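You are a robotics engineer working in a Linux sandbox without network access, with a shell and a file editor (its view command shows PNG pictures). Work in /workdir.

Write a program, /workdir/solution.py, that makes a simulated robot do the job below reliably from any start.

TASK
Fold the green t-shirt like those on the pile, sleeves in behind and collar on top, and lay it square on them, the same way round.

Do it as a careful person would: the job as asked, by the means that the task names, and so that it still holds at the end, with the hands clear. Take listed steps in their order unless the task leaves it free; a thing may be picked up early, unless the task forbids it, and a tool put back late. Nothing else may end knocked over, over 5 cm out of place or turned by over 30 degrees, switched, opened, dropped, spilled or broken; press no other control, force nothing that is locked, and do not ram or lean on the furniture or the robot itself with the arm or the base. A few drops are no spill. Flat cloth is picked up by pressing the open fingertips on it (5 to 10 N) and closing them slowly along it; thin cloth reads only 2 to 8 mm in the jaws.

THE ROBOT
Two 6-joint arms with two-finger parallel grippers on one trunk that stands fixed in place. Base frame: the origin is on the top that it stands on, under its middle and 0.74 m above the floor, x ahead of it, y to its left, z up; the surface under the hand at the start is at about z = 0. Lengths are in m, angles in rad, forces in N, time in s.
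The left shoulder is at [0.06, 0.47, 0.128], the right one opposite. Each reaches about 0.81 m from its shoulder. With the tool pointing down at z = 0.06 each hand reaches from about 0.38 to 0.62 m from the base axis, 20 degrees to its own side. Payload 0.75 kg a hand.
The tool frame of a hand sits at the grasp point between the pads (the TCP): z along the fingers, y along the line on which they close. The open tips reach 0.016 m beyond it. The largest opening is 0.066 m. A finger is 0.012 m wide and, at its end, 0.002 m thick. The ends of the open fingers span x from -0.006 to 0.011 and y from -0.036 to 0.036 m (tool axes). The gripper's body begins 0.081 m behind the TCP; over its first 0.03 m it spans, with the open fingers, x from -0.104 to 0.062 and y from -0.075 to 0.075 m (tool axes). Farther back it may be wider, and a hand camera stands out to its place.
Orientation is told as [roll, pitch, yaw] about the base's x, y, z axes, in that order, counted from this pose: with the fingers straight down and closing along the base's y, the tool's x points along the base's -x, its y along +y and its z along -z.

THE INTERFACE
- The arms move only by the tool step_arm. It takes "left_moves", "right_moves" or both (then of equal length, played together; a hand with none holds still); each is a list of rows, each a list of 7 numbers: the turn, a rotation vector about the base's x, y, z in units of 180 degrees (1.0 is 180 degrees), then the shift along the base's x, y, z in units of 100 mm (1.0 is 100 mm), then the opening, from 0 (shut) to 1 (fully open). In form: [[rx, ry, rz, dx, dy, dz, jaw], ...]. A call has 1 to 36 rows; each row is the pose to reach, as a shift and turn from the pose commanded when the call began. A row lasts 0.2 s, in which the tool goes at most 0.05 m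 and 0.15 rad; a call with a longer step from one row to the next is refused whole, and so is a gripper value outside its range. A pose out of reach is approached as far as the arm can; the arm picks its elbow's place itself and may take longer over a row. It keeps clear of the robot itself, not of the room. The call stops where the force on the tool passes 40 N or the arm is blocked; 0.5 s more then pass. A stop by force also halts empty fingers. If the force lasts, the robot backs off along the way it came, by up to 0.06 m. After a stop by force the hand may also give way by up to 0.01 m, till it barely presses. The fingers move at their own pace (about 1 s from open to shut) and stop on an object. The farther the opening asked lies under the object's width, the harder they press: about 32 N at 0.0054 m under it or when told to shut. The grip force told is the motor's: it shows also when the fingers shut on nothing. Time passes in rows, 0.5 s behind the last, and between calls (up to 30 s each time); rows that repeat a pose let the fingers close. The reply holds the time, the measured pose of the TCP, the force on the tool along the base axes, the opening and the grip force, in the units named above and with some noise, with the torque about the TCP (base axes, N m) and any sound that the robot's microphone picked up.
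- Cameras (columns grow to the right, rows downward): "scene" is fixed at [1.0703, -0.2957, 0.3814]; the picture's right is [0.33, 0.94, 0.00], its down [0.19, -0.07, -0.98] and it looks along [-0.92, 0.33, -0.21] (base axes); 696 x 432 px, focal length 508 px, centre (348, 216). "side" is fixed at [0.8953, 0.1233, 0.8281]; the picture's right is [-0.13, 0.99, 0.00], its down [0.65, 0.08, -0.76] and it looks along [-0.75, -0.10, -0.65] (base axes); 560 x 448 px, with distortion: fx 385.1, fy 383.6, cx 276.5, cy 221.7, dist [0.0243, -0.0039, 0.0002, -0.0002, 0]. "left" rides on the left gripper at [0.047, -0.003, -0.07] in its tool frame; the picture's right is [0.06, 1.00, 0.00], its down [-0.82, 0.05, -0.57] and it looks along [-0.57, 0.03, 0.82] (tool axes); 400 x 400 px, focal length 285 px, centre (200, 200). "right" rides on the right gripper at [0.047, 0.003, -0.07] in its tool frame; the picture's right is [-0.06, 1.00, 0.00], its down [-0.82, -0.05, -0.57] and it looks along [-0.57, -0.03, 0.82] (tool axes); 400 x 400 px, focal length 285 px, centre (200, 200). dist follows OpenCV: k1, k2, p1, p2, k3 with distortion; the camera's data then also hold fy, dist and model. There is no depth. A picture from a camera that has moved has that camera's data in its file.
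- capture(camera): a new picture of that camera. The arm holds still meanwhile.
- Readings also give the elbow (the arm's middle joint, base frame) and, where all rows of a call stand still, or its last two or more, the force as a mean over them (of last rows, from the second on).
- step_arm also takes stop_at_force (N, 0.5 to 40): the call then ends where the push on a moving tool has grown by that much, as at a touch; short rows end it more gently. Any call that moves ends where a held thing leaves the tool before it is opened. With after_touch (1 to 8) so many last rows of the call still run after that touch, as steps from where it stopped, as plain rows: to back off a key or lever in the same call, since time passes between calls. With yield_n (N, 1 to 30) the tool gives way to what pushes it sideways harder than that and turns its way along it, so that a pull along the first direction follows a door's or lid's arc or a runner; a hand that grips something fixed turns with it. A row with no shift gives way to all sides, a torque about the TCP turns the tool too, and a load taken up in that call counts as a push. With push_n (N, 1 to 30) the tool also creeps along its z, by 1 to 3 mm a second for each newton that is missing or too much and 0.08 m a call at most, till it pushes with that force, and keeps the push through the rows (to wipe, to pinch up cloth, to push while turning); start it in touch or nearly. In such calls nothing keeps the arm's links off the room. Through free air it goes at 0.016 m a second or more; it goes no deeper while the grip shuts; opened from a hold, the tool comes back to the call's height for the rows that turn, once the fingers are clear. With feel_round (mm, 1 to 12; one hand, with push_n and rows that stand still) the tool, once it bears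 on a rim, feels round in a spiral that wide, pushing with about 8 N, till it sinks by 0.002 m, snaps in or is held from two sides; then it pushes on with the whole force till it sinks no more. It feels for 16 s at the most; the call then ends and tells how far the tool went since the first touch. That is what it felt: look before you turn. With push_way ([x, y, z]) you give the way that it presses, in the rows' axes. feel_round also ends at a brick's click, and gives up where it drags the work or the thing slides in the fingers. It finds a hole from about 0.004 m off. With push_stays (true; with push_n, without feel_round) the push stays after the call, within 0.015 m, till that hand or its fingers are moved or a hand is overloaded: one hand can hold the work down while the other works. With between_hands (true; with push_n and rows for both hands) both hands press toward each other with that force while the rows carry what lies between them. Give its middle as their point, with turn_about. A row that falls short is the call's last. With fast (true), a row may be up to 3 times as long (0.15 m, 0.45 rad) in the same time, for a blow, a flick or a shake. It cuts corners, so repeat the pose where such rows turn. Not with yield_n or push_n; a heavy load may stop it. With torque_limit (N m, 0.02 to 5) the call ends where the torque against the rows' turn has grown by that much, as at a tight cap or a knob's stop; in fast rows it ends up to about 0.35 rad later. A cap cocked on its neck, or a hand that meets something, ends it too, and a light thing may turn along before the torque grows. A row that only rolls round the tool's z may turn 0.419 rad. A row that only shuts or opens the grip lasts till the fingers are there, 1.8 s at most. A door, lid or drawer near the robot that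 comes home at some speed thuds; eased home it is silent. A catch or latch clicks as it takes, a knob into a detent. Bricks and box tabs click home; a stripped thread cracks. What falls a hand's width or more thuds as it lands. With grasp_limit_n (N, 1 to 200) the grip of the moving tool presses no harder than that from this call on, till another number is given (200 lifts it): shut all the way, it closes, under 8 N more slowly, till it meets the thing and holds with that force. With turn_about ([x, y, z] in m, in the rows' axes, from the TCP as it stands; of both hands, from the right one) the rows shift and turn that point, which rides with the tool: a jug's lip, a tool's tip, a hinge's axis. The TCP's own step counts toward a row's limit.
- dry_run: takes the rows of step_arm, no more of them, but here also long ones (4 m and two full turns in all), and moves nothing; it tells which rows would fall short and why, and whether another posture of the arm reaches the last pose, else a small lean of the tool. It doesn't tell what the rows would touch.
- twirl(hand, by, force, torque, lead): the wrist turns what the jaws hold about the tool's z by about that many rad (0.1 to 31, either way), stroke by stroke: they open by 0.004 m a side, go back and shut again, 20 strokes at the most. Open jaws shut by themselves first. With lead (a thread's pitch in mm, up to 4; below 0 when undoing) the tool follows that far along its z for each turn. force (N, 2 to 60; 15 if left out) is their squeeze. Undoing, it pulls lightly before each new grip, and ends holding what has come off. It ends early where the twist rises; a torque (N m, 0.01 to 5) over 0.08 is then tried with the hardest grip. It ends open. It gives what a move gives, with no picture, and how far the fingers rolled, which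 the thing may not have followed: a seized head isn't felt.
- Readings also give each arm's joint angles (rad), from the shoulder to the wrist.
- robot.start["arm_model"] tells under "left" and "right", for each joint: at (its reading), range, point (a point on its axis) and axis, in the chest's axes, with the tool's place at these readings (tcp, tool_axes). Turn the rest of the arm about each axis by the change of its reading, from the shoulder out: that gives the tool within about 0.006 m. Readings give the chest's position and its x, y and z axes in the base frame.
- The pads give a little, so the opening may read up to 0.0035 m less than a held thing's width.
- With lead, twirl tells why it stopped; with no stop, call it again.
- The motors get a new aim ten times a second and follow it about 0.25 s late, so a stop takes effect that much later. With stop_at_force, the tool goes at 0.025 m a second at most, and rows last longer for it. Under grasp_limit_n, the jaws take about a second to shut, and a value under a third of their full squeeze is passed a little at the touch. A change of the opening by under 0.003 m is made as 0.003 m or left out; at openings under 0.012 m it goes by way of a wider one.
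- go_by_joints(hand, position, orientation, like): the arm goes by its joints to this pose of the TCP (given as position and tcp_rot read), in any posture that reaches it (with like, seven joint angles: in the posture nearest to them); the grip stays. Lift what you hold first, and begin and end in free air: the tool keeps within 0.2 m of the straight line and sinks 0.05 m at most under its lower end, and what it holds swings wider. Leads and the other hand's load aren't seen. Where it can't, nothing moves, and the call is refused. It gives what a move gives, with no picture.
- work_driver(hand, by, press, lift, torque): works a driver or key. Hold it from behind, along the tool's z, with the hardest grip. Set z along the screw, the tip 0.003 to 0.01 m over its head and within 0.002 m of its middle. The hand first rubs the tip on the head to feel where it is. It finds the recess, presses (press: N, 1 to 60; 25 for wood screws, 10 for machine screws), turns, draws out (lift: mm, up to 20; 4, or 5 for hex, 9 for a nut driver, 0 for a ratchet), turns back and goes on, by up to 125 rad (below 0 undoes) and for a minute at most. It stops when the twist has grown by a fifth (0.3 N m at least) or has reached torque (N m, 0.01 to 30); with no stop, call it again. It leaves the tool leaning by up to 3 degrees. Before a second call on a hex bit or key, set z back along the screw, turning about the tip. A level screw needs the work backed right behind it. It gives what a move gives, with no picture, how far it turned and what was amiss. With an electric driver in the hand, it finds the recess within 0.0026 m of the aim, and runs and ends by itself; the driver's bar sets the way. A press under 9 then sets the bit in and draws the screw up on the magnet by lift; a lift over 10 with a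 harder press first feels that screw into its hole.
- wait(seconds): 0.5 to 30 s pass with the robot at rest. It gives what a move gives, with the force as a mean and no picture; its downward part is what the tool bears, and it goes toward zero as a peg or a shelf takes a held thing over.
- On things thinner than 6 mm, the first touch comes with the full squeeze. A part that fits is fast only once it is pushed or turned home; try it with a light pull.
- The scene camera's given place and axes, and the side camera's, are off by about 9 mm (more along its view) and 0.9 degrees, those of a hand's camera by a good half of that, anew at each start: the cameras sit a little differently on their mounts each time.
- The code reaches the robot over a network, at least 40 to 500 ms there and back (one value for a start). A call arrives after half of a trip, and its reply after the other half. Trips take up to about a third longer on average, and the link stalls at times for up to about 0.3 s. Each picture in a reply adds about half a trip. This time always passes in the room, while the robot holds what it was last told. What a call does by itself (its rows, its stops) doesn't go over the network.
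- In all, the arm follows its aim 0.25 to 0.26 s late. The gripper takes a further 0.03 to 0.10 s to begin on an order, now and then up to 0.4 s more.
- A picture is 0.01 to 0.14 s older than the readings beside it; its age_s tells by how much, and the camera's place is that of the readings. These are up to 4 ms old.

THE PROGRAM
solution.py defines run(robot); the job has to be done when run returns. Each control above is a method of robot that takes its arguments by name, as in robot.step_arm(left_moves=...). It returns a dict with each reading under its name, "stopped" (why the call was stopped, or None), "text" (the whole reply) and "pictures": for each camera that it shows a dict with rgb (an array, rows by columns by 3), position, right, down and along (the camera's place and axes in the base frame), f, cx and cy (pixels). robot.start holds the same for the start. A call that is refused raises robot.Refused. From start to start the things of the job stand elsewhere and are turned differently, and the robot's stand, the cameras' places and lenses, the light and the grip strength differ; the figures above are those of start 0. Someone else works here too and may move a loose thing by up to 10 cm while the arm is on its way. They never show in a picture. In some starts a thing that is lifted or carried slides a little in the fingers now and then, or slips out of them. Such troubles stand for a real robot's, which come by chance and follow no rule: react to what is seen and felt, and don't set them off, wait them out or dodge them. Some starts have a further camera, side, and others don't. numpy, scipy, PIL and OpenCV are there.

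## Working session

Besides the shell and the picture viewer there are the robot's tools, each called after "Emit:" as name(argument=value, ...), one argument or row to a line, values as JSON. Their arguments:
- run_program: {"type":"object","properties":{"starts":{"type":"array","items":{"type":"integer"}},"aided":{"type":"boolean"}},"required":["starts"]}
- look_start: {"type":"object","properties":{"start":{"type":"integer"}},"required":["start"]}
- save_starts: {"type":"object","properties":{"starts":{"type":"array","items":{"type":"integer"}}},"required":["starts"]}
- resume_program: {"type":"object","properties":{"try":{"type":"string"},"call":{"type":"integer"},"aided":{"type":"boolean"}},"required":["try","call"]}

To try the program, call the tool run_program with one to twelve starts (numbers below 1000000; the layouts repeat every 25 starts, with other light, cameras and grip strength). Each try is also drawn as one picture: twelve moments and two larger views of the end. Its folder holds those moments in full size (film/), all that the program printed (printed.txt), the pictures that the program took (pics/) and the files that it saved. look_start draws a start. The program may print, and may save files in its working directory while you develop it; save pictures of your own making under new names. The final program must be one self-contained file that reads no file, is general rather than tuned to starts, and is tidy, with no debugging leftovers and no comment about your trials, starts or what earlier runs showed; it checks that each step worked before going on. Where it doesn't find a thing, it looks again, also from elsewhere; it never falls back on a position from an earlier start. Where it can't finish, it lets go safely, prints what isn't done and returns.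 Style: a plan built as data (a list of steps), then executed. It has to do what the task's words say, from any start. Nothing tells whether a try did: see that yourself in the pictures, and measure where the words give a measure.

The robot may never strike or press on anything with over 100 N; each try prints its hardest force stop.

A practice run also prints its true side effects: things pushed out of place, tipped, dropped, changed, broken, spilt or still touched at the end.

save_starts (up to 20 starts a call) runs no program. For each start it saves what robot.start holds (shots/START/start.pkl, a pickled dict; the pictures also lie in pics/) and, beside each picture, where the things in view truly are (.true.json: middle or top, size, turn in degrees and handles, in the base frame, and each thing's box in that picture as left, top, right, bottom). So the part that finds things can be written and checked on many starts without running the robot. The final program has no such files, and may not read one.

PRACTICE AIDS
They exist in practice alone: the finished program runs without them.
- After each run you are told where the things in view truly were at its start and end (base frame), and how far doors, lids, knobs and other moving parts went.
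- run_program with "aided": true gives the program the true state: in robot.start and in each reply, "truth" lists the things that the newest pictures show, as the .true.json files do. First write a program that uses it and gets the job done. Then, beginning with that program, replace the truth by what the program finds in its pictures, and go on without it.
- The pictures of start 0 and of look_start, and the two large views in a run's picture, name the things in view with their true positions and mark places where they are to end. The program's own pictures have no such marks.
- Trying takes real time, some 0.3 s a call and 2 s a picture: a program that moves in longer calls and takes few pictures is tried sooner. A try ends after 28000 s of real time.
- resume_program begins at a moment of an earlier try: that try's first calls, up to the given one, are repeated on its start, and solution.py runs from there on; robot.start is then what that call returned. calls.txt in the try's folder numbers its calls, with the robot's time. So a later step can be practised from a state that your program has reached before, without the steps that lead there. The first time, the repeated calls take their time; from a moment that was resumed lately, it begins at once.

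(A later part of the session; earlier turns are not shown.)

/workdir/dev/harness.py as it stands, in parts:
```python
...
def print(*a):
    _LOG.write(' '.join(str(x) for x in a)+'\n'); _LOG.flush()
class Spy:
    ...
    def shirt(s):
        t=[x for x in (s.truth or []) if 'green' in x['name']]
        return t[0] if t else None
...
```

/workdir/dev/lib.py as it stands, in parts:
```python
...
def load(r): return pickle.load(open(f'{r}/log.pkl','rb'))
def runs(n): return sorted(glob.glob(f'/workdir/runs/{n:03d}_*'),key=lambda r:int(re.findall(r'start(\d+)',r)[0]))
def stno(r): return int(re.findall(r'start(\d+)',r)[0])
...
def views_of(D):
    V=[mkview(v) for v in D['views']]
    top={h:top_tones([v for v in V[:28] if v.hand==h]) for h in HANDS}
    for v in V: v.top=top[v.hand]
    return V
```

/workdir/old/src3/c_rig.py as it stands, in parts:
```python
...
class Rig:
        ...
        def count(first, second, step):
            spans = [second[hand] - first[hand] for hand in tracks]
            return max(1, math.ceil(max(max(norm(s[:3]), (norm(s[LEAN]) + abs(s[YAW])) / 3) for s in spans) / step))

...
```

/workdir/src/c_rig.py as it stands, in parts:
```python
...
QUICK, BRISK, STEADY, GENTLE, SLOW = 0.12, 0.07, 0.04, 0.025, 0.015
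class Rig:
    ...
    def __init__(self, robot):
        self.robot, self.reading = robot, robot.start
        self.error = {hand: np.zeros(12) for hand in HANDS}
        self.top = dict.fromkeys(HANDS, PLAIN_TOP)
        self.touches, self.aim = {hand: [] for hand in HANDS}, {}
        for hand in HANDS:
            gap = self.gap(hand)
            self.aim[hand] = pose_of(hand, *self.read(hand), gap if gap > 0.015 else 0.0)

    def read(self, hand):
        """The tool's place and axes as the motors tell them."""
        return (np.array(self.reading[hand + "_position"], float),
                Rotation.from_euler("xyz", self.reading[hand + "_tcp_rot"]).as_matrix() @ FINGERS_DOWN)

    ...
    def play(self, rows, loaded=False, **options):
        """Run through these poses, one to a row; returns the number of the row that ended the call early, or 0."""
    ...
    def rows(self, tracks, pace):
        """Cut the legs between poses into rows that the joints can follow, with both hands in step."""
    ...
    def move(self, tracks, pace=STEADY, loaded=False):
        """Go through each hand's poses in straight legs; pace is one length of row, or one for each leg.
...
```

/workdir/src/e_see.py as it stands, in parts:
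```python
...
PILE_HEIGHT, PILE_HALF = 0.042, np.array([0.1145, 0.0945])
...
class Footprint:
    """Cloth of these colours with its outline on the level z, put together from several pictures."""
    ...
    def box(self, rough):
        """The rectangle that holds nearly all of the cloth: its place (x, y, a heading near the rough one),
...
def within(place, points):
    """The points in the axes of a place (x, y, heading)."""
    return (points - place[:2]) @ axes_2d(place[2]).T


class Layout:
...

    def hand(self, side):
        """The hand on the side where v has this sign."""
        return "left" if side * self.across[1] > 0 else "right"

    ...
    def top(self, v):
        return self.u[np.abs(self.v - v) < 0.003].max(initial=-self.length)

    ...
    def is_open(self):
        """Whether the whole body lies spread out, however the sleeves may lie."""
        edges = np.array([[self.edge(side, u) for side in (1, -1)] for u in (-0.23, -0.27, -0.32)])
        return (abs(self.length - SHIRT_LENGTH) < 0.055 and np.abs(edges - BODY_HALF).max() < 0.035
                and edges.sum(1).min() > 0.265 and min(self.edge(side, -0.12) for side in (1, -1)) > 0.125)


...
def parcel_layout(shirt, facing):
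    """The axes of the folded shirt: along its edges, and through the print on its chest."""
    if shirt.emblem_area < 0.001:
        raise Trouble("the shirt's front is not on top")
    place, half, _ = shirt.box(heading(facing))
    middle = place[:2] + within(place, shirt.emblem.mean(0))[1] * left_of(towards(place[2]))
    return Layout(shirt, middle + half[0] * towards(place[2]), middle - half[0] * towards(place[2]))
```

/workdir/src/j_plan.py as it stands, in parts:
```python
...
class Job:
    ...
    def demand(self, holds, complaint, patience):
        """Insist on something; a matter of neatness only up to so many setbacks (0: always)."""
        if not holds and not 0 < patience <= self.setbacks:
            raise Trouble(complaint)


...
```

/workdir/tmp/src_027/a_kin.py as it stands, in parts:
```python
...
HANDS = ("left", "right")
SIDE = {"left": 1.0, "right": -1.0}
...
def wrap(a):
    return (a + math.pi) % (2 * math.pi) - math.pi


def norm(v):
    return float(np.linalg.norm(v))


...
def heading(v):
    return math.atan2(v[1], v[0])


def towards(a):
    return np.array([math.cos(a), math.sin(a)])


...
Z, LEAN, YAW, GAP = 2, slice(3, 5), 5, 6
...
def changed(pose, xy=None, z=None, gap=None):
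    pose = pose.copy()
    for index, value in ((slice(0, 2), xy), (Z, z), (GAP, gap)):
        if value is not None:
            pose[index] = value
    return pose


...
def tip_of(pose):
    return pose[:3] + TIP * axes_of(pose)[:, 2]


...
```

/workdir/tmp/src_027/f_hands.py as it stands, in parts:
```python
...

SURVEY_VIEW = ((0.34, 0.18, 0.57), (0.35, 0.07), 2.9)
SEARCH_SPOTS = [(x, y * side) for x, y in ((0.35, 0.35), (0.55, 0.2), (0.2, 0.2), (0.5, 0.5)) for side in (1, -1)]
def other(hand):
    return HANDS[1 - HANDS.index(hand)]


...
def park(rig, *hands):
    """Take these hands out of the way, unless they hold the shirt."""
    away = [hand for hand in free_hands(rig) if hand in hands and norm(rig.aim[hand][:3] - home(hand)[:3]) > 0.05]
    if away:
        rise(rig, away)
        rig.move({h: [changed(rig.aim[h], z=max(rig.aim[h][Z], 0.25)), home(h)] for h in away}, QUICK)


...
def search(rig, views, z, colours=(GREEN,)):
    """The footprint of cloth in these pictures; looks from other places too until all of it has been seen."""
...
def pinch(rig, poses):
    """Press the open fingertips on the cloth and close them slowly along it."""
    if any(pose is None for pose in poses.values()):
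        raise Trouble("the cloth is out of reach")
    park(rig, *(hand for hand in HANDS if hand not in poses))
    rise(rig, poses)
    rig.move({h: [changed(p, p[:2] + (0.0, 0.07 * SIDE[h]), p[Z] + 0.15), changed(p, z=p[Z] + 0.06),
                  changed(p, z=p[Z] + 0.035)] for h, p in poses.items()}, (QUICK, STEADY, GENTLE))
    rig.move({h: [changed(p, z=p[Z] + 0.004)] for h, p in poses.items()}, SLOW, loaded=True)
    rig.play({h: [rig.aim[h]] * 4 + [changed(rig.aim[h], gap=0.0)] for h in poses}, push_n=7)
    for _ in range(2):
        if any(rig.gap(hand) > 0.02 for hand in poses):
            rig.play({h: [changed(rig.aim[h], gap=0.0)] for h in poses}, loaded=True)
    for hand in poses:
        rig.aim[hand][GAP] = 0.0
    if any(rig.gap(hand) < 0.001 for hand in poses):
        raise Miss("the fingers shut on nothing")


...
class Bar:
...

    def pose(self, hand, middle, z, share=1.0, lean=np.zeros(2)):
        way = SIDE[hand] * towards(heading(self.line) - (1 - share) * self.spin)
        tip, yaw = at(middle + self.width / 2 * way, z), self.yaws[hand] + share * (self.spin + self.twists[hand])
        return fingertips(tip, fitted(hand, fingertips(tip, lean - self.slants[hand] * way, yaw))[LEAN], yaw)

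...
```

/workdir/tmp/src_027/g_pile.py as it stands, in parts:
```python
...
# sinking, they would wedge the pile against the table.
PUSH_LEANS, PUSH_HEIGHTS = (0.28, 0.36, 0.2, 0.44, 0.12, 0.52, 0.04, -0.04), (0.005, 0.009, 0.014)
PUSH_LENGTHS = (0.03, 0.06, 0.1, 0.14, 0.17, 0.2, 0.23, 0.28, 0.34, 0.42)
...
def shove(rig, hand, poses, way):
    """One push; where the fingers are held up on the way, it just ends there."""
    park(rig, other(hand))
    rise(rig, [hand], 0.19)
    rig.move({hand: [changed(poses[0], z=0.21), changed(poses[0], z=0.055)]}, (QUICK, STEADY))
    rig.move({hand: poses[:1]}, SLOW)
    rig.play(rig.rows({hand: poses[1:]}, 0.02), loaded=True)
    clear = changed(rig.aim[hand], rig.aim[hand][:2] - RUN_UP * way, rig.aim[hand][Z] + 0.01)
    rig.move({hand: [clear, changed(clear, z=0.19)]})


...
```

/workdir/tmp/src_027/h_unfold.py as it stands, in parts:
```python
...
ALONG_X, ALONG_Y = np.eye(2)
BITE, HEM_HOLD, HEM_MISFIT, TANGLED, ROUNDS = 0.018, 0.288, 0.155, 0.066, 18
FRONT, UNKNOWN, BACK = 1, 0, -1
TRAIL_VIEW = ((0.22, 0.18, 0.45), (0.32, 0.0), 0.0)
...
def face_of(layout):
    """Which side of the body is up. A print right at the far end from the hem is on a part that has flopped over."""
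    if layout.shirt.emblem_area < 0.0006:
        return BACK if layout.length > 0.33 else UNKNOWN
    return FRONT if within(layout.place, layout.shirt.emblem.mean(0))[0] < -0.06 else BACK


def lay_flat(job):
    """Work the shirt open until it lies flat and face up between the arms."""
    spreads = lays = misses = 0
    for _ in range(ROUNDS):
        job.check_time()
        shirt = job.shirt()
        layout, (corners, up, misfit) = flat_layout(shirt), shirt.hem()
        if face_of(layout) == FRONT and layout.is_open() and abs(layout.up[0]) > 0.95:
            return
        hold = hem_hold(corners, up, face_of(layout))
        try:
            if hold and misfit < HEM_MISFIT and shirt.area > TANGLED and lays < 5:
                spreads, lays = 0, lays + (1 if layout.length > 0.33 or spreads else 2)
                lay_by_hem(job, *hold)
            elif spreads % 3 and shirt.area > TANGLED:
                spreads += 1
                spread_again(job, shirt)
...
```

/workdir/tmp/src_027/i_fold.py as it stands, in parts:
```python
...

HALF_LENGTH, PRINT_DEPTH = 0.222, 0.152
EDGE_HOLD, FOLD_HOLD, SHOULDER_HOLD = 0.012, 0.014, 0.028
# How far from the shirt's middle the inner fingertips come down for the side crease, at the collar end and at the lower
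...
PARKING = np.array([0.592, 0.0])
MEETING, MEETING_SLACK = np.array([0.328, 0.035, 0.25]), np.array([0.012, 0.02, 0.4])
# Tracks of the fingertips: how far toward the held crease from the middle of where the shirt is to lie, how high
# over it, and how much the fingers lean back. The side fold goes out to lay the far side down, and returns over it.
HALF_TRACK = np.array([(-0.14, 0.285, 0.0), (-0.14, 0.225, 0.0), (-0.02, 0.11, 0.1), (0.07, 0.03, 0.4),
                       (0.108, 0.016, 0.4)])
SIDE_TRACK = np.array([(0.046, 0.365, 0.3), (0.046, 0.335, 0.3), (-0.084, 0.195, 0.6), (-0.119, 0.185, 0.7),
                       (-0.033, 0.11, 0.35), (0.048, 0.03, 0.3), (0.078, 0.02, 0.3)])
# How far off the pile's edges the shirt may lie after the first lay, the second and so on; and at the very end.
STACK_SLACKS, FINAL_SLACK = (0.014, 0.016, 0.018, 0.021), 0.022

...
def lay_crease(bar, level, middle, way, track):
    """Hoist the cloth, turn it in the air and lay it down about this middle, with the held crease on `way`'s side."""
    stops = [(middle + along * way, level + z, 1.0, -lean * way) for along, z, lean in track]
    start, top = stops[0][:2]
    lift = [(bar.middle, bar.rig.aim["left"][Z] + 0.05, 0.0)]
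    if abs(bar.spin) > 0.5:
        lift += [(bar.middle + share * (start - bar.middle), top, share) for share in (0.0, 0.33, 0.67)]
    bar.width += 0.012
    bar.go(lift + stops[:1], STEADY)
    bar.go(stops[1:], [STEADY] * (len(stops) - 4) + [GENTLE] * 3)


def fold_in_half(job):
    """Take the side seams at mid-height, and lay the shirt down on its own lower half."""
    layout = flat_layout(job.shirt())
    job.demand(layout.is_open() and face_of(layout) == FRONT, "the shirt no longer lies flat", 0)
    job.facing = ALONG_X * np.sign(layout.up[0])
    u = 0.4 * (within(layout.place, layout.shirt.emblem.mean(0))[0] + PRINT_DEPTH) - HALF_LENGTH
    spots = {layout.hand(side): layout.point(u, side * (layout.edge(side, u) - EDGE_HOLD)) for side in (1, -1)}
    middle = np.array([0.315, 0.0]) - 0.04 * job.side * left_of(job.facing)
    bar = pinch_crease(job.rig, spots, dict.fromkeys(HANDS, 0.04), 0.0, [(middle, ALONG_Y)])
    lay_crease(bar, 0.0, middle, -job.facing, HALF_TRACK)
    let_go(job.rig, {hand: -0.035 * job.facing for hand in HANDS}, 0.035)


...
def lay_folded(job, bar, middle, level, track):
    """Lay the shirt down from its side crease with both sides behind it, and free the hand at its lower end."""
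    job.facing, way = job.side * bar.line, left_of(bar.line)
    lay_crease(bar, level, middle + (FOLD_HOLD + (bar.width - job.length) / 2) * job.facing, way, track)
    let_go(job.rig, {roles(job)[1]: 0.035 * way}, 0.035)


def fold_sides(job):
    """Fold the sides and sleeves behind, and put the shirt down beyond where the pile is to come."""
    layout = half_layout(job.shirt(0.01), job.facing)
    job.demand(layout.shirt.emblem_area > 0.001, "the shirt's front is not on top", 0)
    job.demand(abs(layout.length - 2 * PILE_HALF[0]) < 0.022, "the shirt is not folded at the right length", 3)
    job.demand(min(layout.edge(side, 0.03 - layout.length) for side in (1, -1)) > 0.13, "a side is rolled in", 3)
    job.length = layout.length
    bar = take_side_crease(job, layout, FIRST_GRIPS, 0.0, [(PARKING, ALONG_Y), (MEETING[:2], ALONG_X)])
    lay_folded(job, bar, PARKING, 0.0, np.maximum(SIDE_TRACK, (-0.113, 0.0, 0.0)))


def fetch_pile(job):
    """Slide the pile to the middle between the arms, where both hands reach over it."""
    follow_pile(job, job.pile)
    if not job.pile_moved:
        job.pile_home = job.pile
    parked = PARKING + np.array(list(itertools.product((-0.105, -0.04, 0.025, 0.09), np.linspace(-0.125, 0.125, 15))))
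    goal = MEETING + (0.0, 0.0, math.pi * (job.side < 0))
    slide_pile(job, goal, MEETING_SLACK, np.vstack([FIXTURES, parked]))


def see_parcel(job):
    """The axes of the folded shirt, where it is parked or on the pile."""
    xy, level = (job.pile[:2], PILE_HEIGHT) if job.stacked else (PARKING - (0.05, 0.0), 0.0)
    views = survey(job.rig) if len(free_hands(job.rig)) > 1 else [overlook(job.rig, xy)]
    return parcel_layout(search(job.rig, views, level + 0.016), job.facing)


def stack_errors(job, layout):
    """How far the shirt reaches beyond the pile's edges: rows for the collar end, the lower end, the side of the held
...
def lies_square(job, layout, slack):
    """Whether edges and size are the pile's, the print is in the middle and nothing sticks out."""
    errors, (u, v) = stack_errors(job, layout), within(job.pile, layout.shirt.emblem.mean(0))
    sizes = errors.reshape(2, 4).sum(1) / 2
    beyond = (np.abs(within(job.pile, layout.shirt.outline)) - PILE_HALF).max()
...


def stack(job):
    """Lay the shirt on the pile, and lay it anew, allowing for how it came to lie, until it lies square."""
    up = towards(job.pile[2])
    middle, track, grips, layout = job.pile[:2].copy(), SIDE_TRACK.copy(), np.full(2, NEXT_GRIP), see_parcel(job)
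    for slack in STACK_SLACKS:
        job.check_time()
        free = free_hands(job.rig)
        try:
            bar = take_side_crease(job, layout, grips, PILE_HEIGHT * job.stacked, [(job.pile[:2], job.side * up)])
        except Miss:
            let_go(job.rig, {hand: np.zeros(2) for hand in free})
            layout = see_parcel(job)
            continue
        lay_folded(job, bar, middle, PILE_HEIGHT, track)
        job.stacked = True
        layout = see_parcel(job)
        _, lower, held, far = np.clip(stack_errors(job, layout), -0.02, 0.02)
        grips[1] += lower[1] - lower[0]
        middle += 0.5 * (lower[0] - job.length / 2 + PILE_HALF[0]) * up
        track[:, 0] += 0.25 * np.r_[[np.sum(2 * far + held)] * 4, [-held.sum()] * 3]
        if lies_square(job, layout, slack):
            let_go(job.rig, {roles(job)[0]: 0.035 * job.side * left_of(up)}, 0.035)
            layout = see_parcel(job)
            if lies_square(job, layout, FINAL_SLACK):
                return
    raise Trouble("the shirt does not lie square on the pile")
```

View /workdir/tmp/a.jpg

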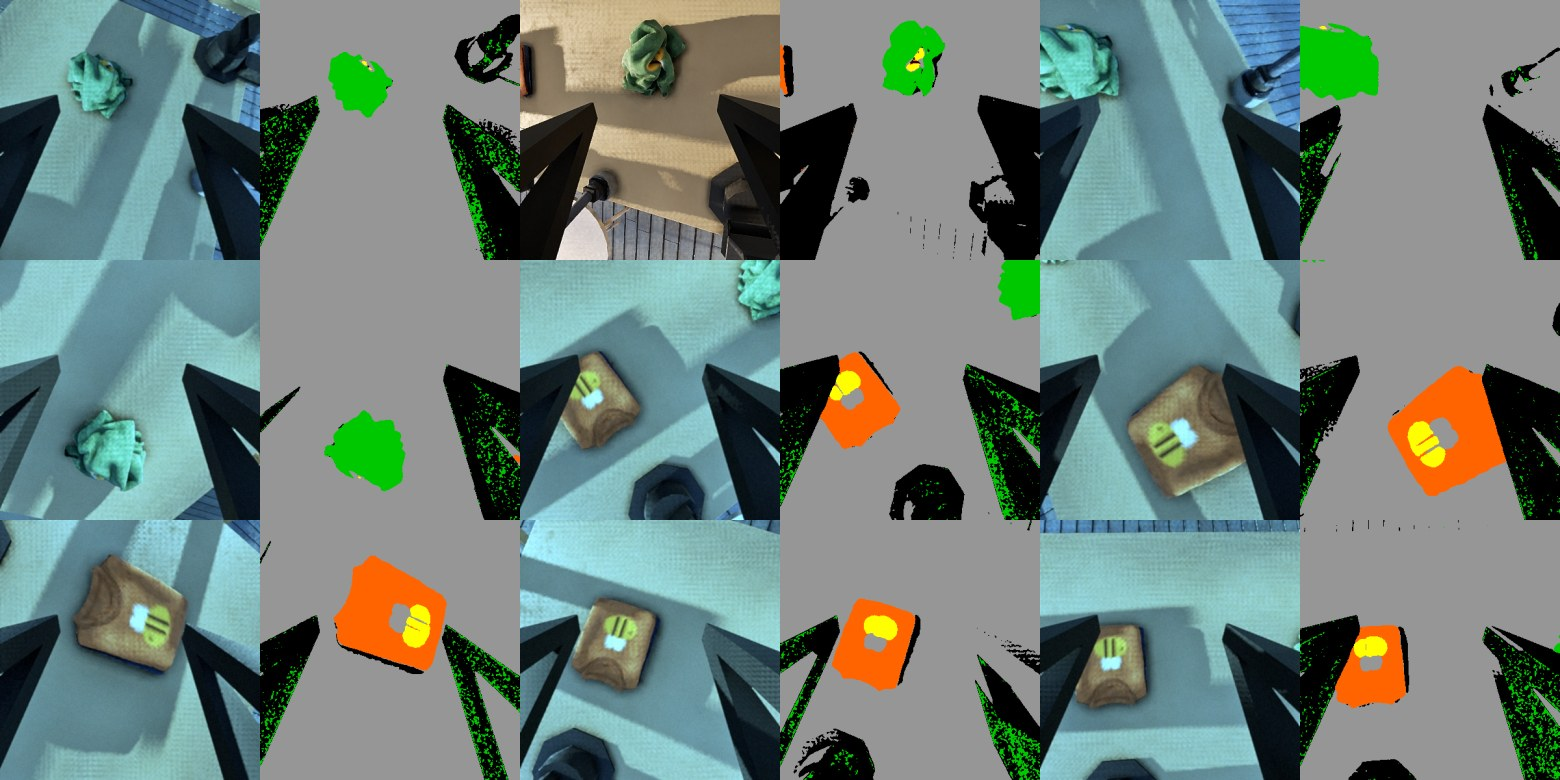

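```bash
cd /workdir && python - <<'E'
def sub(f,a,b,n=1):
    s=open('src/'+f).read(); assert s.count(a)==n,(f,a,s.count(a)); open('src/'+f,'w').write(s.replace(a,b))
# floor
sub('c_rig.py','''        self.touches, self.aim = {hand: [] for hand in HANDS}, {}
''','''        self.touches, self.aim = {hand: [0.0] for hand in HANDS}, {}  # touches: heights at which it felt the top
''')
sub('f_hands.py','''    for hand in poses:
        rig.aim[hand][GAP] = 0.0
''','''    for hand, pose in poses.items():
        rig.aim[hand][GAP] = 0.0
        if tip_of(pose)[Z] < PILE_HEIGHT / 2:
            rig.touches[hand].append(tip_of(rig.aim[hand])[Z] - CLOTH)
''')
sub('f_hands.py','''SURVEY_VIEW =''','''CLOTH = 0.0035
SURVEY_VIEW =''')
sub('g_pile.py','(0.005, 0.009, 0.014)','(0.005, 0.008, 0.012)')
sub('g_pile.py','''    """One push; where the fingers are held up on the way, it just ends there."""
    park(rig, other(hand))
''','''    """One push, over the height at which this hand has felt the top. Where the fingers are held up on the way, it
    ends there, and they keep a little higher from then on."""
    floor = np.clip(np.median(rig.touches[hand]), -0.007, 0.012)
    poses = [changed(pose, z=pose[Z] + floor) for pose in poses]
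    park(rig, other(hand))
''')
sub('g_pile.py','''    rig.move({hand: poses[:1]}, SLOW)
    rig.play(rig.rows({hand: poses[1:]}, 0.02), loaded=True)
''','''    rig.move({hand: poses[:1]}, SLOW, loaded=True)
    rig.play(rig.rows({hand: poses[1:]}, 0.02), loaded=True)
    if rig.reading["stopped"]:
        rig.touches[hand] = [touch + 0.003 for touch in rig.touches[hand]]
''')
# flat check
sub('h_unfold.py','''    for _ in range(ROUNDS):
''','''    for count in range(ROUNDS):
''')
sub('h_unfold.py','''        if face_of(layout) == FRONT and layout.is_open() and abs(layout.up[0]) > 0.95:
''','''        print_shows = face_of(layout) == FRONT and shirt.emblem_area > WHOLE_PRINT * (1 - 0.5 * count / ROUNDS)
        if print_shows and layout.is_open() and abs(layout.up[0]) > 0.95:
''')
sub('h_unfold.py','''BITE, HEM_HOLD, HEM_MISFIT, TANGLED, ROUNDS = 0.018, 0.288, 0.155, 0.066, 18
''','''BITE, HEM_HOLD, HEM_MISFIT, ROUNDS = 0.018, 0.288, 0.155, 18
TANGLED, WHOLE_PRINT = 0.066, 0.003  # areas
''')
# half fold
sub('i_fold.py','''HALF_LENGTH, PRINT_DEPTH = 0.222, 0.152
''','''# The lower half must reach up to the shoulders behind, to be held with them: so the fold may lie only so far under
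# the middle of the print.
HALF_LENGTH, UNDER_PRINT, MOST_UNDER_PRINT = 0.22, np.array([0.075, 0.067]), 0.085
''')
sub('i_fold.py','''    u = 0.4 * (within(layout.place, layout.shirt.emblem.mean(0))[0] + PRINT_DEPTH) - HALF_LENGTH
''','''    u = np.clip(-HALF_LENGTH, *(layout.print_level() - UNDER_PRINT))
''')
sub('e_see.py','''    def hand(self, side):
''','''    def print_level(self):
        return within(self.place, self.shirt.emblem.mean(0))[0]

    def hand(self, side):
''')
sub('h_unfold.py','within(layout.place, layout.shirt.emblem.mean(0))[0] < -0.06','layout.print_level() < -0.06')
sub('i_fold.py','''    job.demand(abs(layout.length - 2 * PILE_HALF[0]) < 0.022, "the shirt is not folded at the right length", 3)
''','''    job.demand(abs(layout.length - 2 * PILE_HALF[0]) < 0.02 and layout.length + layout.print_level() < MOST_UNDER_PRINT,
               "the shirt is not folded at the right length", 5)
''')
sub('i_fold.py','''    lay_folded(job, bar, PARKING, 0.0, np.maximum(SIDE_TRACK, (-0.113, 0.0, 0.0)))
''','''    lay_folded(job, bar, PARKING, 0.0, np.maximum(SIDE_TRACK, (-0.113, 0.0, 0.0, 0.0)))
    see_parcel(job)
''')
sub('i_fold.py','''    return parcel_layout(search(job.rig, views, level + 0.016), job.facing)
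''','''    layout = parcel_layout(search(job.rig, views, level + 0.016), job.facing)
    job.demand(layout.length < 2 * PILE_HALF[0] + 0.028, "the lower half has slipped out", 7)
    return layout
''')
# skew
sub('i_fold.py','''# over it, and how much the fingers lean back. The side fold goes out to lay the far side down, and returns over it.
HALF_TRACK = np.array([(-0.14, 0.285, 0.0), (-0.14, 0.225, 0.0), (-0.02, 0.11, 0.1), (0.07, 0.03, 0.4),
                       (0.108, 0.016, 0.4)])
SIDE_TRACK = np.array([(0.046, 0.365, 0.3), (0.046, 0.335, 0.3), (-0.084, 0.195, 0.6), (-0.119, 0.185, 0.7),
                       (-0.033, 0.11, 0.35), (0.048, 0.03, 0.3), (0.078, 0.02, 0.3)])
''','''# over it, how much the fingers lean back, and how far the line between the hands is turned. The side fold goes out
# to lay the far side down, and returns over it; over the pile, the hand that is stretched farther lays down more.
HALF_TRACK = np.array([(-0.14, 0.285, 0.0, 0), (-0.14, 0.225, 0.0, 0), (-0.02, 0.11, 0.1, 0), (0.07, 0.03, 0.4, 0),
                       (0.108, 0.016, 0.4, 0)])
SIDE_TRACK = np.array([(0.046, 0.365, 0.3, 0), (0.046, 0.335, 0.3, 0), (-0.084, 0.195, 0.6, 0), (-0.119, 0.185, 0.7, 0),
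                       (-0.033, 0.11, 0.35, 0), (0.048, 0.03, 0.3, 0), (0.078, 0.02, 0.3, 0)])
STACK_TRACK = SIDE_TRACK + np.outer([1, 1, 1, 1, 0.5, 0, 0], (0.0, 0.0, 0.0, 0.08))
''')
sub('i_fold.py','''    stops = [(middle + along * way, level + z, 1.0, -lean * way) for along, z, lean in track]
''','''    stops = [(middle + along * way, level + z, 1.0, -lean * way, skew) for along, z, lean, skew in track]
''')
sub('f_hands.py','''    def pose(self, hand, middle, z, share=1.0, lean=np.zeros(2)):
        way = SIDE[hand] * towards(heading(self.line) - (1 - share) * self.spin)
''','''    def pose(self, hand, middle, z, share=1.0, lean=np.zeros(2), skew=0.0):
        way = SIDE[hand] * towards(heading(self.line) - (1 - share) * self.spin + skew)
''')
sub('i_fold.py','(0.014, 0.016, 0.018, 0.021), 0.022','(0.016, 0.018, 0.02, 0.022), 0.022')
sub('i_fold.py','MEETING, MEETING_SLACK = np.array([0.328, 0.035, 0.25])','MEETING, MEETING_SLACK = np.array([0.328, 0.029, 0.25])')
sub('i_fold.py','''    goal = MEETING + (0.0, 0.0, math.pi * (job.side < 0))
''','''    goal = MEETING + (0.0, -0.006 * job.side, math.pi * (job.side < 0))
''')
sub('i_fold.py','''job.pile[:2].copy(), SIDE_TRACK.copy(),''','''job.pile[:2].copy(), STACK_TRACK.copy(),''')
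sub('i_fold.py','''            layout = see_parcel(job)
            continue
        lay_folded(job, bar, middle, PILE_HEIGHT, track)
        job.stacked = True
        layout = see_parcel(job)
        _, lower, held, far = np.clip(stack_errors(job, layout), -0.02, 0.02)
        grips[1] += lower[1] - lower[0]
        middle += 0.5 * (lower[0] - job.length / 2 + PILE_HALF[0]) * up
        track[:, 0] += 0.25 * np.r_[[np.sum(2 * far + held)] * 4, [-held.sum()] * 3]
        if lies_square(job, layout, slack):
''','''            layout, grips = see_parcel(job), grips - 0.01
        else:
            lay_folded(job, bar, middle, PILE_HEIGHT, track)
            job.stacked = True
            layout = see_parcel(job)
            _, lower, held, far = np.clip(stack_errors(job, layout), -0.02, 0.02)
            grips[1] = np.clip(grips[1] + lower[1] - lower[0], 0.064, 0.085)
            middle += 0.5 * (lower[0] - job.length / 2 + PILE_HALF[0]) * up
            track[:, 0] += 0.25 * np.r_[[np.sum(2 * far + held)] * 4, [-held.sum()] * 3]
            track[:4, 3] += 3.0 * job.side * (far[0] - far[1])
        if job.stacked and lies_square(job, layout, slack):
''')
E
cat dev/pv.py; cat > dev/t43.py <<'E'
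exec(open('/workdir/dev/lib.py').read())
class J: pass
for r in map(int,sys.argv[1:]):
  for d in runs(r):
    D=load(d); V=views_of(D); L=open(d+'/log.txt').read().split('\n'); n=0
    for i,l in enumerate(L):
        m=re.match(r'  #(\d+)',l)
        if m: n=int(m[1])
        if l.startswith('STACKERR'):
            pile=np.array([float(x) for x in re.findall(r'pile \[([^\]]*)',l)[0].split()])
            vs=[v for v in V if n<v.n<=n+2]
            if len(vs)==1 and not Footprint(vs,0.058).whole: vs=[v for v in V if n-2<v.n<=n+2]
            f=Footprint(vs,0.058); side=1 if abs(pile[2])<1.5 else -1
            uv=within(pile,f.outline)*[1,side]
            cs=[np.linalg.norm(uv-c,axis=1).min() for c in ((-PILE_HALF[0],PILE_HALF[1]),(-PILE_HALF[0],-PILE_HALF[1]))]
            pl,half,st=f.box(pile[2]); own=within(pl,f.outline)*[1,side]
            oc=[np.linalg.norm(own-c,axis=1).min() for c in ((-half[0],half[1]),(-half[0],-half[1]))]
            print(stno(d),vs[-1].n,l[9:70],'corners',np.round(np.array(cs)*1000),'own',np.round(np.array(oc)*1000),'fill %.2f stick %.0f turn %.0f'%(f.area/4/half.prod(),st*1000,np.degrees(wrap(pl[2]-pile[2]))),re.findall(r'(\S+)$',L[i+2])[0])
E
python dev/t43.py 26 27
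```

```text
exec(open('/workdir/dev/lib.py').read())
# stack pictures in the pile's axes; args: run size percount starts...
n,size,per=map(int,sys.argv[1:4]); ims=[]
for st in sys.argv[4:]:
    d=load(f'/workdir/runs/{n:03d}_start{st}'); row=[]; V=d['views']
    i=[k for k,v in enumerate(V) if v['tag']=='fold_sides'][-1] if 0 else None
    first=[k for k,v in enumerate(V) if v['tag']=='stack']
    if not first: continue
    # the half-folded shirt
    ks=[k for k in range(first[0]) if V[k]['tag']=='fold_sides'][-2:]
    items=[([V[k] for k in ks],0.01)]+[([V[k]],0.016 if j==0 else 0.058) for j,k in enumerate(first)]
    for vs,z in items[:per]:
        W=[mkview(v) for v in vs]; f=Footprint(W,z); half=0.25 if z==0.01 else 0.16
        G=Grid(f.centre-half,f.centre+half,half/250); im,_=ortho(W,G,z)
        for t in vs[-1]['truth'] or []:
            if 'folded' in t['name'] and t['centre'][2]>0.02 and z>0.05: cv2.polylines(im,[np.int32(G.pixels(rect(*t['centre'][:2],t['yaw'])))],True,(255,0,0),1)
        im=show(im); cv2.putText(im,f"{st}:{vs[-1]['n']}",(5,28),0,1.0,(0,0,255),2); row.append(im)
    ims+=row+[np.zeros((9,9,3),np.uint8)]*(per-len(row))
mont(ims,'/workdir/tmp/a.jpg',size,per)
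100 200 False 0.013 [12. 12. -5.  3. -4. -4.  8. 19.] bee [-0.008 -0. corners [19.  5.] own [10. 10.] fill 0.97 stick 6 turn 2 0.078
100 212 False 0.015 [-14. -14.  19.  37.   6.   6. -10.  -4.] bee [-0 corners [1. 8.] own [13. 14.] fill 0.97 stick 10 turn 4 0.073
100 222 False 0.017 [-1. -1.  6. 23. -4. -4. -4.  4.] bee [-0.031 -0. corners [13.  5.] own [19.  9.] fill 0.96 stick 14 turn 2 0.07
100 232 False 0.019 [-8. -8.  5. 24.  4.  4. -3.  2.] bee [-0.032 -0. corners [8. 5.] own [13.  3.] fill 0.95 stick 9 turn 7 0.069
100 242 False 0.02 [ 12.  12.  -3.  12.   2.   2. -13.  -5.] bee [-0. corners [17.  9.] own [14.  6.] fill 0.96 stick 8 turn 2 0.078
100 252 False 0.021 [-5. -5.  3. 14.  0.  0.  2. 24.] bee [-0.024 -0. corners [13.  5.] own [13. 17.] fill 0.93 stick 10 turn 7 0.071
100 262 False 0.022 [ 12.  12.   0.  27.   0.   0. -15.  -6.] bee [-0 corners [19.  6.] own [27.  1.] fill 0.94 stick 12 turn 2 0.085
102 206 False 0.013 [-17. -17.   2.  20.  11.  11.   4.  -7.] bee [-0 corners [ 8. 11.] own [ 8. 11.] fill 0.98 stick 11 turn -7 0.084
102 216 True 0.015 [-8. -8. -5. 13. -1. -1.  6.  4.] bee [-0.035  0.0 corners [21.  5.] own [18. 12.] fill 0.98 stick 11 turn -4 0.08
102 222 True 0.022 [ -3. -12.  -7.  13.  -7.  -2.   7.   5.] bee [-0. corners [23.  4.] own [20.  9.] fill 0.98 stick 11 turn -4 0.079
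103 173 False 0.013 [-15. -15.  -3.  13.  -4.  -4.  12.  14.] bee [-0 corners [15.  9.] own [12.  4.] fill 0.98 stick 11 turn 5 0.071
103 185 False 0.015 [-27. -27.   2.  25.   6.   6.   2.   9.] bee [-0 corners [9. 1.] own [13. 12.] fill 0.96 stick 7 turn 10 0.073
103 196 False 0.017 [-12. -12.  -7.  18.  -9.  -9.   4.  16.] bee [-0 corners [25.  1.] own [19. 10.] fill 0.95 stick 8 turn 6 0.077
103 206 False 0.019 [-9. -9.  1. 20.  1.  1. -5. 10.] bee [-0.032 -0. corners [30.  2.] own [37. 11.] fill 0.93 stick 13 turn 3 0.086
103 218 False 0.02 [ 16.  16.   8.  14.  15.  15. -26. -44.] bee [-0. corners [13. 53.] own [37. 18.] fill 0.94 stick 10 turn 11 0.101
103 228 False 0.021 [ 26.  26.   1.  31.   5.   5. -10. -19.] bee [-0 corners [19. 35.] own [32.  9.] fill 0.93 stick 20 turn 10 0.097
103 238 False 0.022 [ 23.  23.   8.   7. -16. -16.  18.  19.] bee [ 0 corners [29. 26.] own [30. 46.] fill 0.90 stick 14 turn 4 0.086
104 232 False 0.013 [  5.   5.  -9. -11. -10. -10.   3.  19.] bee [-0 corners [22. 14.] own [ 8. 13.] fill 0.97 stick 6 turn -3 0.077
104 242 False 0.015 [-22. -22.  10.  30.   9.   9.  -9.  -2.] bee [-0 corners [1. 8.] own [13. 13.] fill 0.96 stick 8 turn 5 0.075
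104 252 False 0.017 [-6. -6. -6. 12. -2. -2. -2.  4.] bee [-0.038 -0. corners [20.  8.] own [18.  9.] fill 0.96 stick 8 turn 4 0.075
104 262 False 0.019 [-12. -12.  -6.  14.  -2.  -2.  -1.   6.] bee [-0 corners [19.  5.] own [20.  7.] fill 0.95 stick 16 turn 2 0.077
104 272 False 0.02 [-13. -13.   0.  42.  -0.  -0.  -9.   5.] bee [-0. corners [24.  2.] own [46. 12.] fill 0.91 stick 17 turn 0 0.086
104 282 False 0.021 [-3. -3. -6. 24.  5.  5. -9.  1.] bee [-0.014 -0. corners [29. 30.] own [35. 14.] fill 0.90 stick 11 turn 13 0.096
104 292 False 0.022 [  1.   1.  -5.  26.   7.   7. -10.  -8.] bee [-0 corners [25. 23.] own [28. 11.] fill 0.92 stick 9 turn 11 0.098
107 161 False 0.013 [-21. -21.  -3.  11.   0.   0.  15.   6.] bee [-0 corners [15.  3.] own [13.  4.] fill 0.99 stick 9 turn -7 0.083
107 171 False 0.015 [-22. -22.  -3.  15.   4.   4.  13.   1.] bee [-0 corners [14.  1.] own [12.  5.] fill 0.99 stick 9 turn -9 0.08
107 181 False 0.017 [-18. -18. -13.   9.   3.   3.   2.   8.] bee [-0 corners [24.  2.] own [14.  6.] fill 0.96 stick 17 turn -6 0.087
107 191 False 0.019 [-30. -30. -10.  16.   1.   1.  -7.   4.] bee [-0 corners [24.  3.] own [21.  9.] fill 0.92 stick 18 turn -7 0.088
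107 201 False 0.02 [-27. -27. -20.   8.   2.   2. -10.   9.] bee [-0. corners [35. 16.] own [19. 14.] fill 0.93 stick 13 turn -9 0.091
107 211 False 0.021 [-27. -27. -20.  20.  -2.  -2. -12.   1.] bee [-0 corners [38. 12.] own [28. 14.] fill 0.91 stick 14 turn -13 0.096
107 221 False 0.022 [-16. -16. -23.  14.  -8.  -8. -12.   1.] bee [-0 corners [44.  1.] own [34. 10.] fill 0.90 stick 15 turn -9 0.091
109 225 True 0.013 [ 1.  1. -2.  9.  3.  3.  1. 10.] bee [-0.037 -0.0 corners [10.  4.] own [11.  3.] fill 0.98 stick 10 turn 2 0.074
109 231 True 0.022 [ 2. -2. -2.  9.  6.  4.  4. 10.] bee [-0.037 -0.0 corners [10.  4.] own [15.  1.] fill 0.99 stick 9 turn 0 0.074
111 195 False 0.013 [ -3.  -3.  -7. -10.   2.   2.  10.  13.] bee [-0 corners [13. 20.] own [ 5. 21.] fill 0.96 stick 12 turn 4 0.072
111 207 False 0.015 [-25. -25.   1.  13.  11.  11.   2.  14.] bee [-0 corners [4. 3.] own [ 8. 19.] fill 0.95 stick 11 turn 7 0.073
111 217 False 0.017 [-21. -21.  -3.  14.  -3.  -3.  -4.   1.] bee [-0 corners [14.  9.] own [14.  6.] fill 0.96 stick 9 turn 5 0.073
111 227 False 0.019 [-19. -19. -15.   6.  -2.  -2.  -7.  13.] bee [-0 corners [26.  1.] own [24.  4.] fill 0.92 stick 9 turn -2 0.073
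111 237 False 0.02 [-21. -21. -16.   9.   1.   1. -13.   5.] bee [-0. corners [31.  5.] own [27.  3.] fill 0.92 stick 11 turn 2 0.079
111 247 False 0.021 [  2.   2. -29.   1.  -2.  -2. -31. -11.] bee [-0 corners [39. 15.] own [37.  2.] fill 0.86 stick 17 turn -4 0.086
111 257 False 0.022 [  7.   7.  -4.  40.  -5.  -5. -24.  20.] bee [-0 corners [29.  3.] own [44. 21.] fill 0.86 stick 18 turn -4 0.077
113 142 False 0.013 [-4. -4.  5. 16.  6.  6. 14.  2.] bee [-0.047  0. corners [2. 8.] own [ 7. 13.] fill 0.99 stick 8 turn -5 0.077
113 152 False 0.015 [-6. -6.  1. 23. 11. 11.  2.  2.] bee [-0.046  0. corners [6. 6.] own [ 9. 12.] fill 0.97 stick 9 turn -6 0.076
113 162 True 0.017 [ 4.  4. -7.  8. -5. -5. -3.  4.] bee [-0.038  0.0 corners [19.  7.] own [11.  9.] fill 0.97 stick 7 turn -3 0.082
113 168 True 0.022 [ 7.  6. -9.  6. -3. -6. -4.  5.] bee [-0.036  0.0 corners [20.  8.] own [16. 12.] fill 0.96 stick 9 turn -1 0.082
114 147 False 0.013 [-24. -24.   3.  25.   4.   4.   3.  -5.] bee [-0 corners [2. 7.] own [13.  4.] fill 0.98 stick 11 turn -6 0.075
114 157 False 0.015 [-21. -21.  -7.  16.   4.   4.  -6.  16.] bee [-0 corners [11.  7.] own [10.  2.] fill 0.96 stick 13 turn -6 0.077
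114 167 False 0.017 [-12. -12. -18.   2.  -2.  -2.  -3.  14.] bee [-0 corners [25.  1.] own [12.  2.] fill 0.96 stick 11 turn -5 0.089
114 177 False 0.019 [-19. -19. -13.   6.  -1.  -1.  -4.  22.] bee [-0 corners [22.  4.] own [12.  9.] fill 0.95 stick 15 turn -7 0.084
114 187 False 0.02 [-17. -17. -17.  16.   7.   7.  -6.  13.] bee [-0. corners [26.  5.] own [18. 10.] fill 0.93 stick 15 turn -7 0.086
114 197 False 0.021 [ -9.  -9. -23.  16.  -2.  -2.  -7.   3.] bee [-0 corners [34. 12.] own [28.  8.] fill 0.93 stick 13 turn -5 0.084
114 207 False 0.022 [-15. -15. -33. -20.   0.   0. -20.  12.] bee [-0 corners [40. 39.] own [10. 22.] fill 0.88 stick 12 turn -4 0.092
115 242 False 0.013 [-19. -19.  -1.  16.   2.   2.  -1. -21.] bee [-0 corners [13. 24.] own [15.  8.] fill 0.99 stick 9 turn -7 0.081
115 252 False 0.015 [-27. -27.  -3.   7.   3.   3.   7.  12.] bee [-0 corners [10. 15.] own [10. 19.] fill 0.97 stick 13 turn -6 0.087
115 262 False 0.017 [-16. -16. -15.  -0.   2.   2.   2.  27.] bee [-0 corners [24. 12.] own [12. 10.] fill 0.95 stick 19 turn -4 0.085
115 272 False 0.019 [-16. -16. -14.  11.   1.   1.   1.   1.] bee [-0 corners [20.  8.] own [12.  6.] fill 0.98 stick 15 turn -7 0.09
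115 282 False 0.02 [ -8.  -8. -19.   0.  -1.  -1.  -4.  19.] bee [-0. corners [30. 10.] own [18.  8.] fill 0.93 stick 19 turn -2 0.091
115 292 False 0.021 [-10. -10. -15.   4.  -1.  -1. -14.   2.] bee [-0 corners [28.  9.] own [23.  5.] fill 0.92 stick 16 turn -2 0.091
118 238 False 0.013 [-8. -8.  0. 12.  1.  1. 15.  5.] bee [-0.043  0. corners [6. 3.] own [9. 6.] fill 0.99 stick 10 turn -5 0.077
118 248 False 0.015 [-16. -16.  -2.  16.   7.   7.   1.  13.] bee [-0 corners [7. 8.] own [6. 5.] fill 0.95 stick 11 turn -5 0.08
118 258 False 0.017 [ -5.  -5. -10.  12.  -3.  -3.  -1.   8.] bee [-0 corners [20.  2.] own [13.  1.] fill 0.96 stick 10 turn -7 0.074
118 268 False 0.019 [-12. -12.  -9.  19.  -0.  -0.  -3.   9.] bee [-0 corners [19. 17.] own [15.  1.] fill 0.93 stick 15 turn -9 0.077
118 278 False 0.02 [ -9.  -9. -12.   6.  -0.  -0. -17.   8.] bee [-0. corners [22. 10.] own [14.  5.] fill 0.93 stick 16 turn -2 0.085
118 288 False 0.021 [ -2.  -2. -16.   0.  -5.  -5. -17.   8.] bee [-0 corners [27.  8.] own [16.  3.] fill 0.93 stick 17 turn -2 0.083
118 298 False 0.022 [ -9.  -9. -14.   9.   5.   5.  -9.   2.] bee [-0 corners [25.  6.] own [23.  1.] fill 0.91 stick 18 turn -3 0.088
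126 236 True 0.014 [ 4.  4. -3. 13.  8.  8. -6.  3.] bee [-0.037  0.0 corners [9. 3.] own [11.  4.] fill 0.92 stick 12 turn 4 0.076
126 242 True 0.022 [ 3.  2. -6. 11. -1.  7. -7.  3.] bee [-0.037  0.0 corners [12.  1.] own [15.  2.] fill 0.98 stick 8 turn 0 0.072
127 258 False 0.014 [  2.   2.   4.   9.   6.   6.   5. -11.] bee [-0 corners [ 2. 36.] own [ 8. 32.] fill 0.97 stick 13 turn -8 0.091
130 195 False 0.016 [ 15.  15.   0.  35.  -2.  -2.  -8. -25.] bee [0. corners [16. 20.] own [27.  9.] fill 0.94 stick 11 turn 6 0.08
131 155 False 0.014 [ 15.  15.  -9. -23. -15. -15. -14. -11.] bee [-0 corners [30. 33.] own [ 9. 15.] fill 0.87 stick 10 turn -4 0.088
131 165 False 0.016 [-25. -25.   9.  17.  -8.  -8.  -0.   3.] bee [-0 corners [12.  3.] own [12.  9.] fill 0.91 stick 11 turn 1 0.083
131 175 False 0.018 [-11. -11.  -9.   5.  -8.  -8.  -1.  12.] bee [-0 corners [26.  8.] own [29. 16.] fill 0.87 stick 16 turn -6 0.09
131 187 False 0.021 [-27. -27.  24.  46.  -3.  -3. -14.  -3.] bee [-0 corners [6. 9.] own [34. 37.] fill 0.89 stick 14 turn -13 0.092
132 141 False 0.014 [ 33.  33.  21.  50.  -9.  -9.  -2. -24.] bee [-0 corners [13. 28.] own [33.  6.] fill 0.94 stick 15 turn -4 0.087
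132 153 False 0.016 [ 25.  25.  23.  69. -13. -13.  10.  -8.] bee [ 0 corners [17. 14.] own [45.  5.] fill 0.93 stick 17 turn -4 0.08
132 165 False 0.018 [ 38.  38.  13.  35.  -2.  -2.   8. -18.] bee [0. corners [15. 21.] own [34.  1.] fill 0.94 stick 12 turn -4 0.081
132 177 False 0.021 [ 38.  38.  17.  53.   4.   4.   6. -11.] bee [0. corners [ 7. 16.] own [32. 10.] fill 0.95 stick 16 turn -5 0.079
135 222 False 0.014 [ 23.  23.  13.  39. -13. -13. -20.  -4.] bee [0. corners [27. 17.] own [39. 29.] fill 0.95 stick 12 turn -5 0.092
135 232 False 0.016 [25. 25.  9. 31. -3. -3. -6.  5.] bee [ 0.027 -0. corners [20.  6.] own [36. 16.] fill 0.96 stick 14 turn -0 0.089
135 242 False 0.018 [38. 38. 17. 29.  1.  1. -4. -8.] bee [ 0.035 -0. corners [13. 15.] own [38. 23.] fill 0.93 stick 18 turn 3 0.08
135 252 False 0.021 [59. 59.  7. 23. -1. -1. -2. -8.] bee [ 0.054 -0. corners [22. 17.] own [35. 22.] fill 0.93 stick 16 turn 4 0.079
138 140 False 0.014 [  3.   3.  -3.   7.  -2.  -2.  -2. -17.] bee [-0 corners [13. 25.] own [12. 10.] fill 0.97 stick 14 turn -7 0.077
138 150 True 0.016 [ 1.  1. -1.  5. -9. -9.  5. -7.] bee [-0.038 -0.  corners [16. 15.] own [11. 15.] fill 0.98 stick 13 turn -4 0.082
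138 156 True 0.022 [ -9.  -1.  -1.   5.   2. -10.   2.  -4.] bee [-0. corners [19. 17.] own [14. 18.] fill 0.98 stick 9 turn 1 0.081
141 150 True 0.014 [  0.   0.  -8.   1. -11. -11.   4. -15.] bee [-0. corners [21. 26.] own [11. 19.] fill 0.97 stick 13 turn -4 0.076
141 156 True 0.022 [ -6.  -2.  -9.   1.   0.  -9.   2. -14.] bee [-0. corners [23. 28.] own [19. 25.] fill 0.96 stick 9 turn -2 0.076
142 254 True 0.014 [-7. -7. -6.  6. -0. -0. -5.  6.] bee [-0.041  0.0 corners [11.  2.] own [6. 2.] fill 0.90 stick 10 turn 3 0.074
142 260 True 0.022 [ -2. -11.  -8.   5.   1.   2.  -4.   6.] bee [-0. corners [12.  1.] own [13.  4.] fill 0.98 stick 12 turn 0 0.074
144 178 False 0.014 [-1. -1. -4.  6. -8. -8. 15. -5.] bee [-0.039  0. corners [14. 20.] own [ 8. 19.] fill 0.98 stick 13 turn -7 0.085
144 188 False 0.016 [ -3.  -3.  -3.   8.  -1.  -1.  17. -15.] bee [-0 corners [ 9. 26.] own [ 9. 21.] fill 0.97 stick 10 turn -10 0.085
144 198 True 0.018 [ -6.  -6.   1.  12. -10. -10.   1.  -6.] bee [-0. corners [15. 23.] own [ 9. 18.] fill 0.98 stick 12 turn -2 0.084
144 204 True 0.022 [-12.  -7.   0.  12.   0.  -2.  -1. -10.] bee [-0. corners [10. 25.] own [10. 17.] fill 0.98 stick 8 turn -2 0.084
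```

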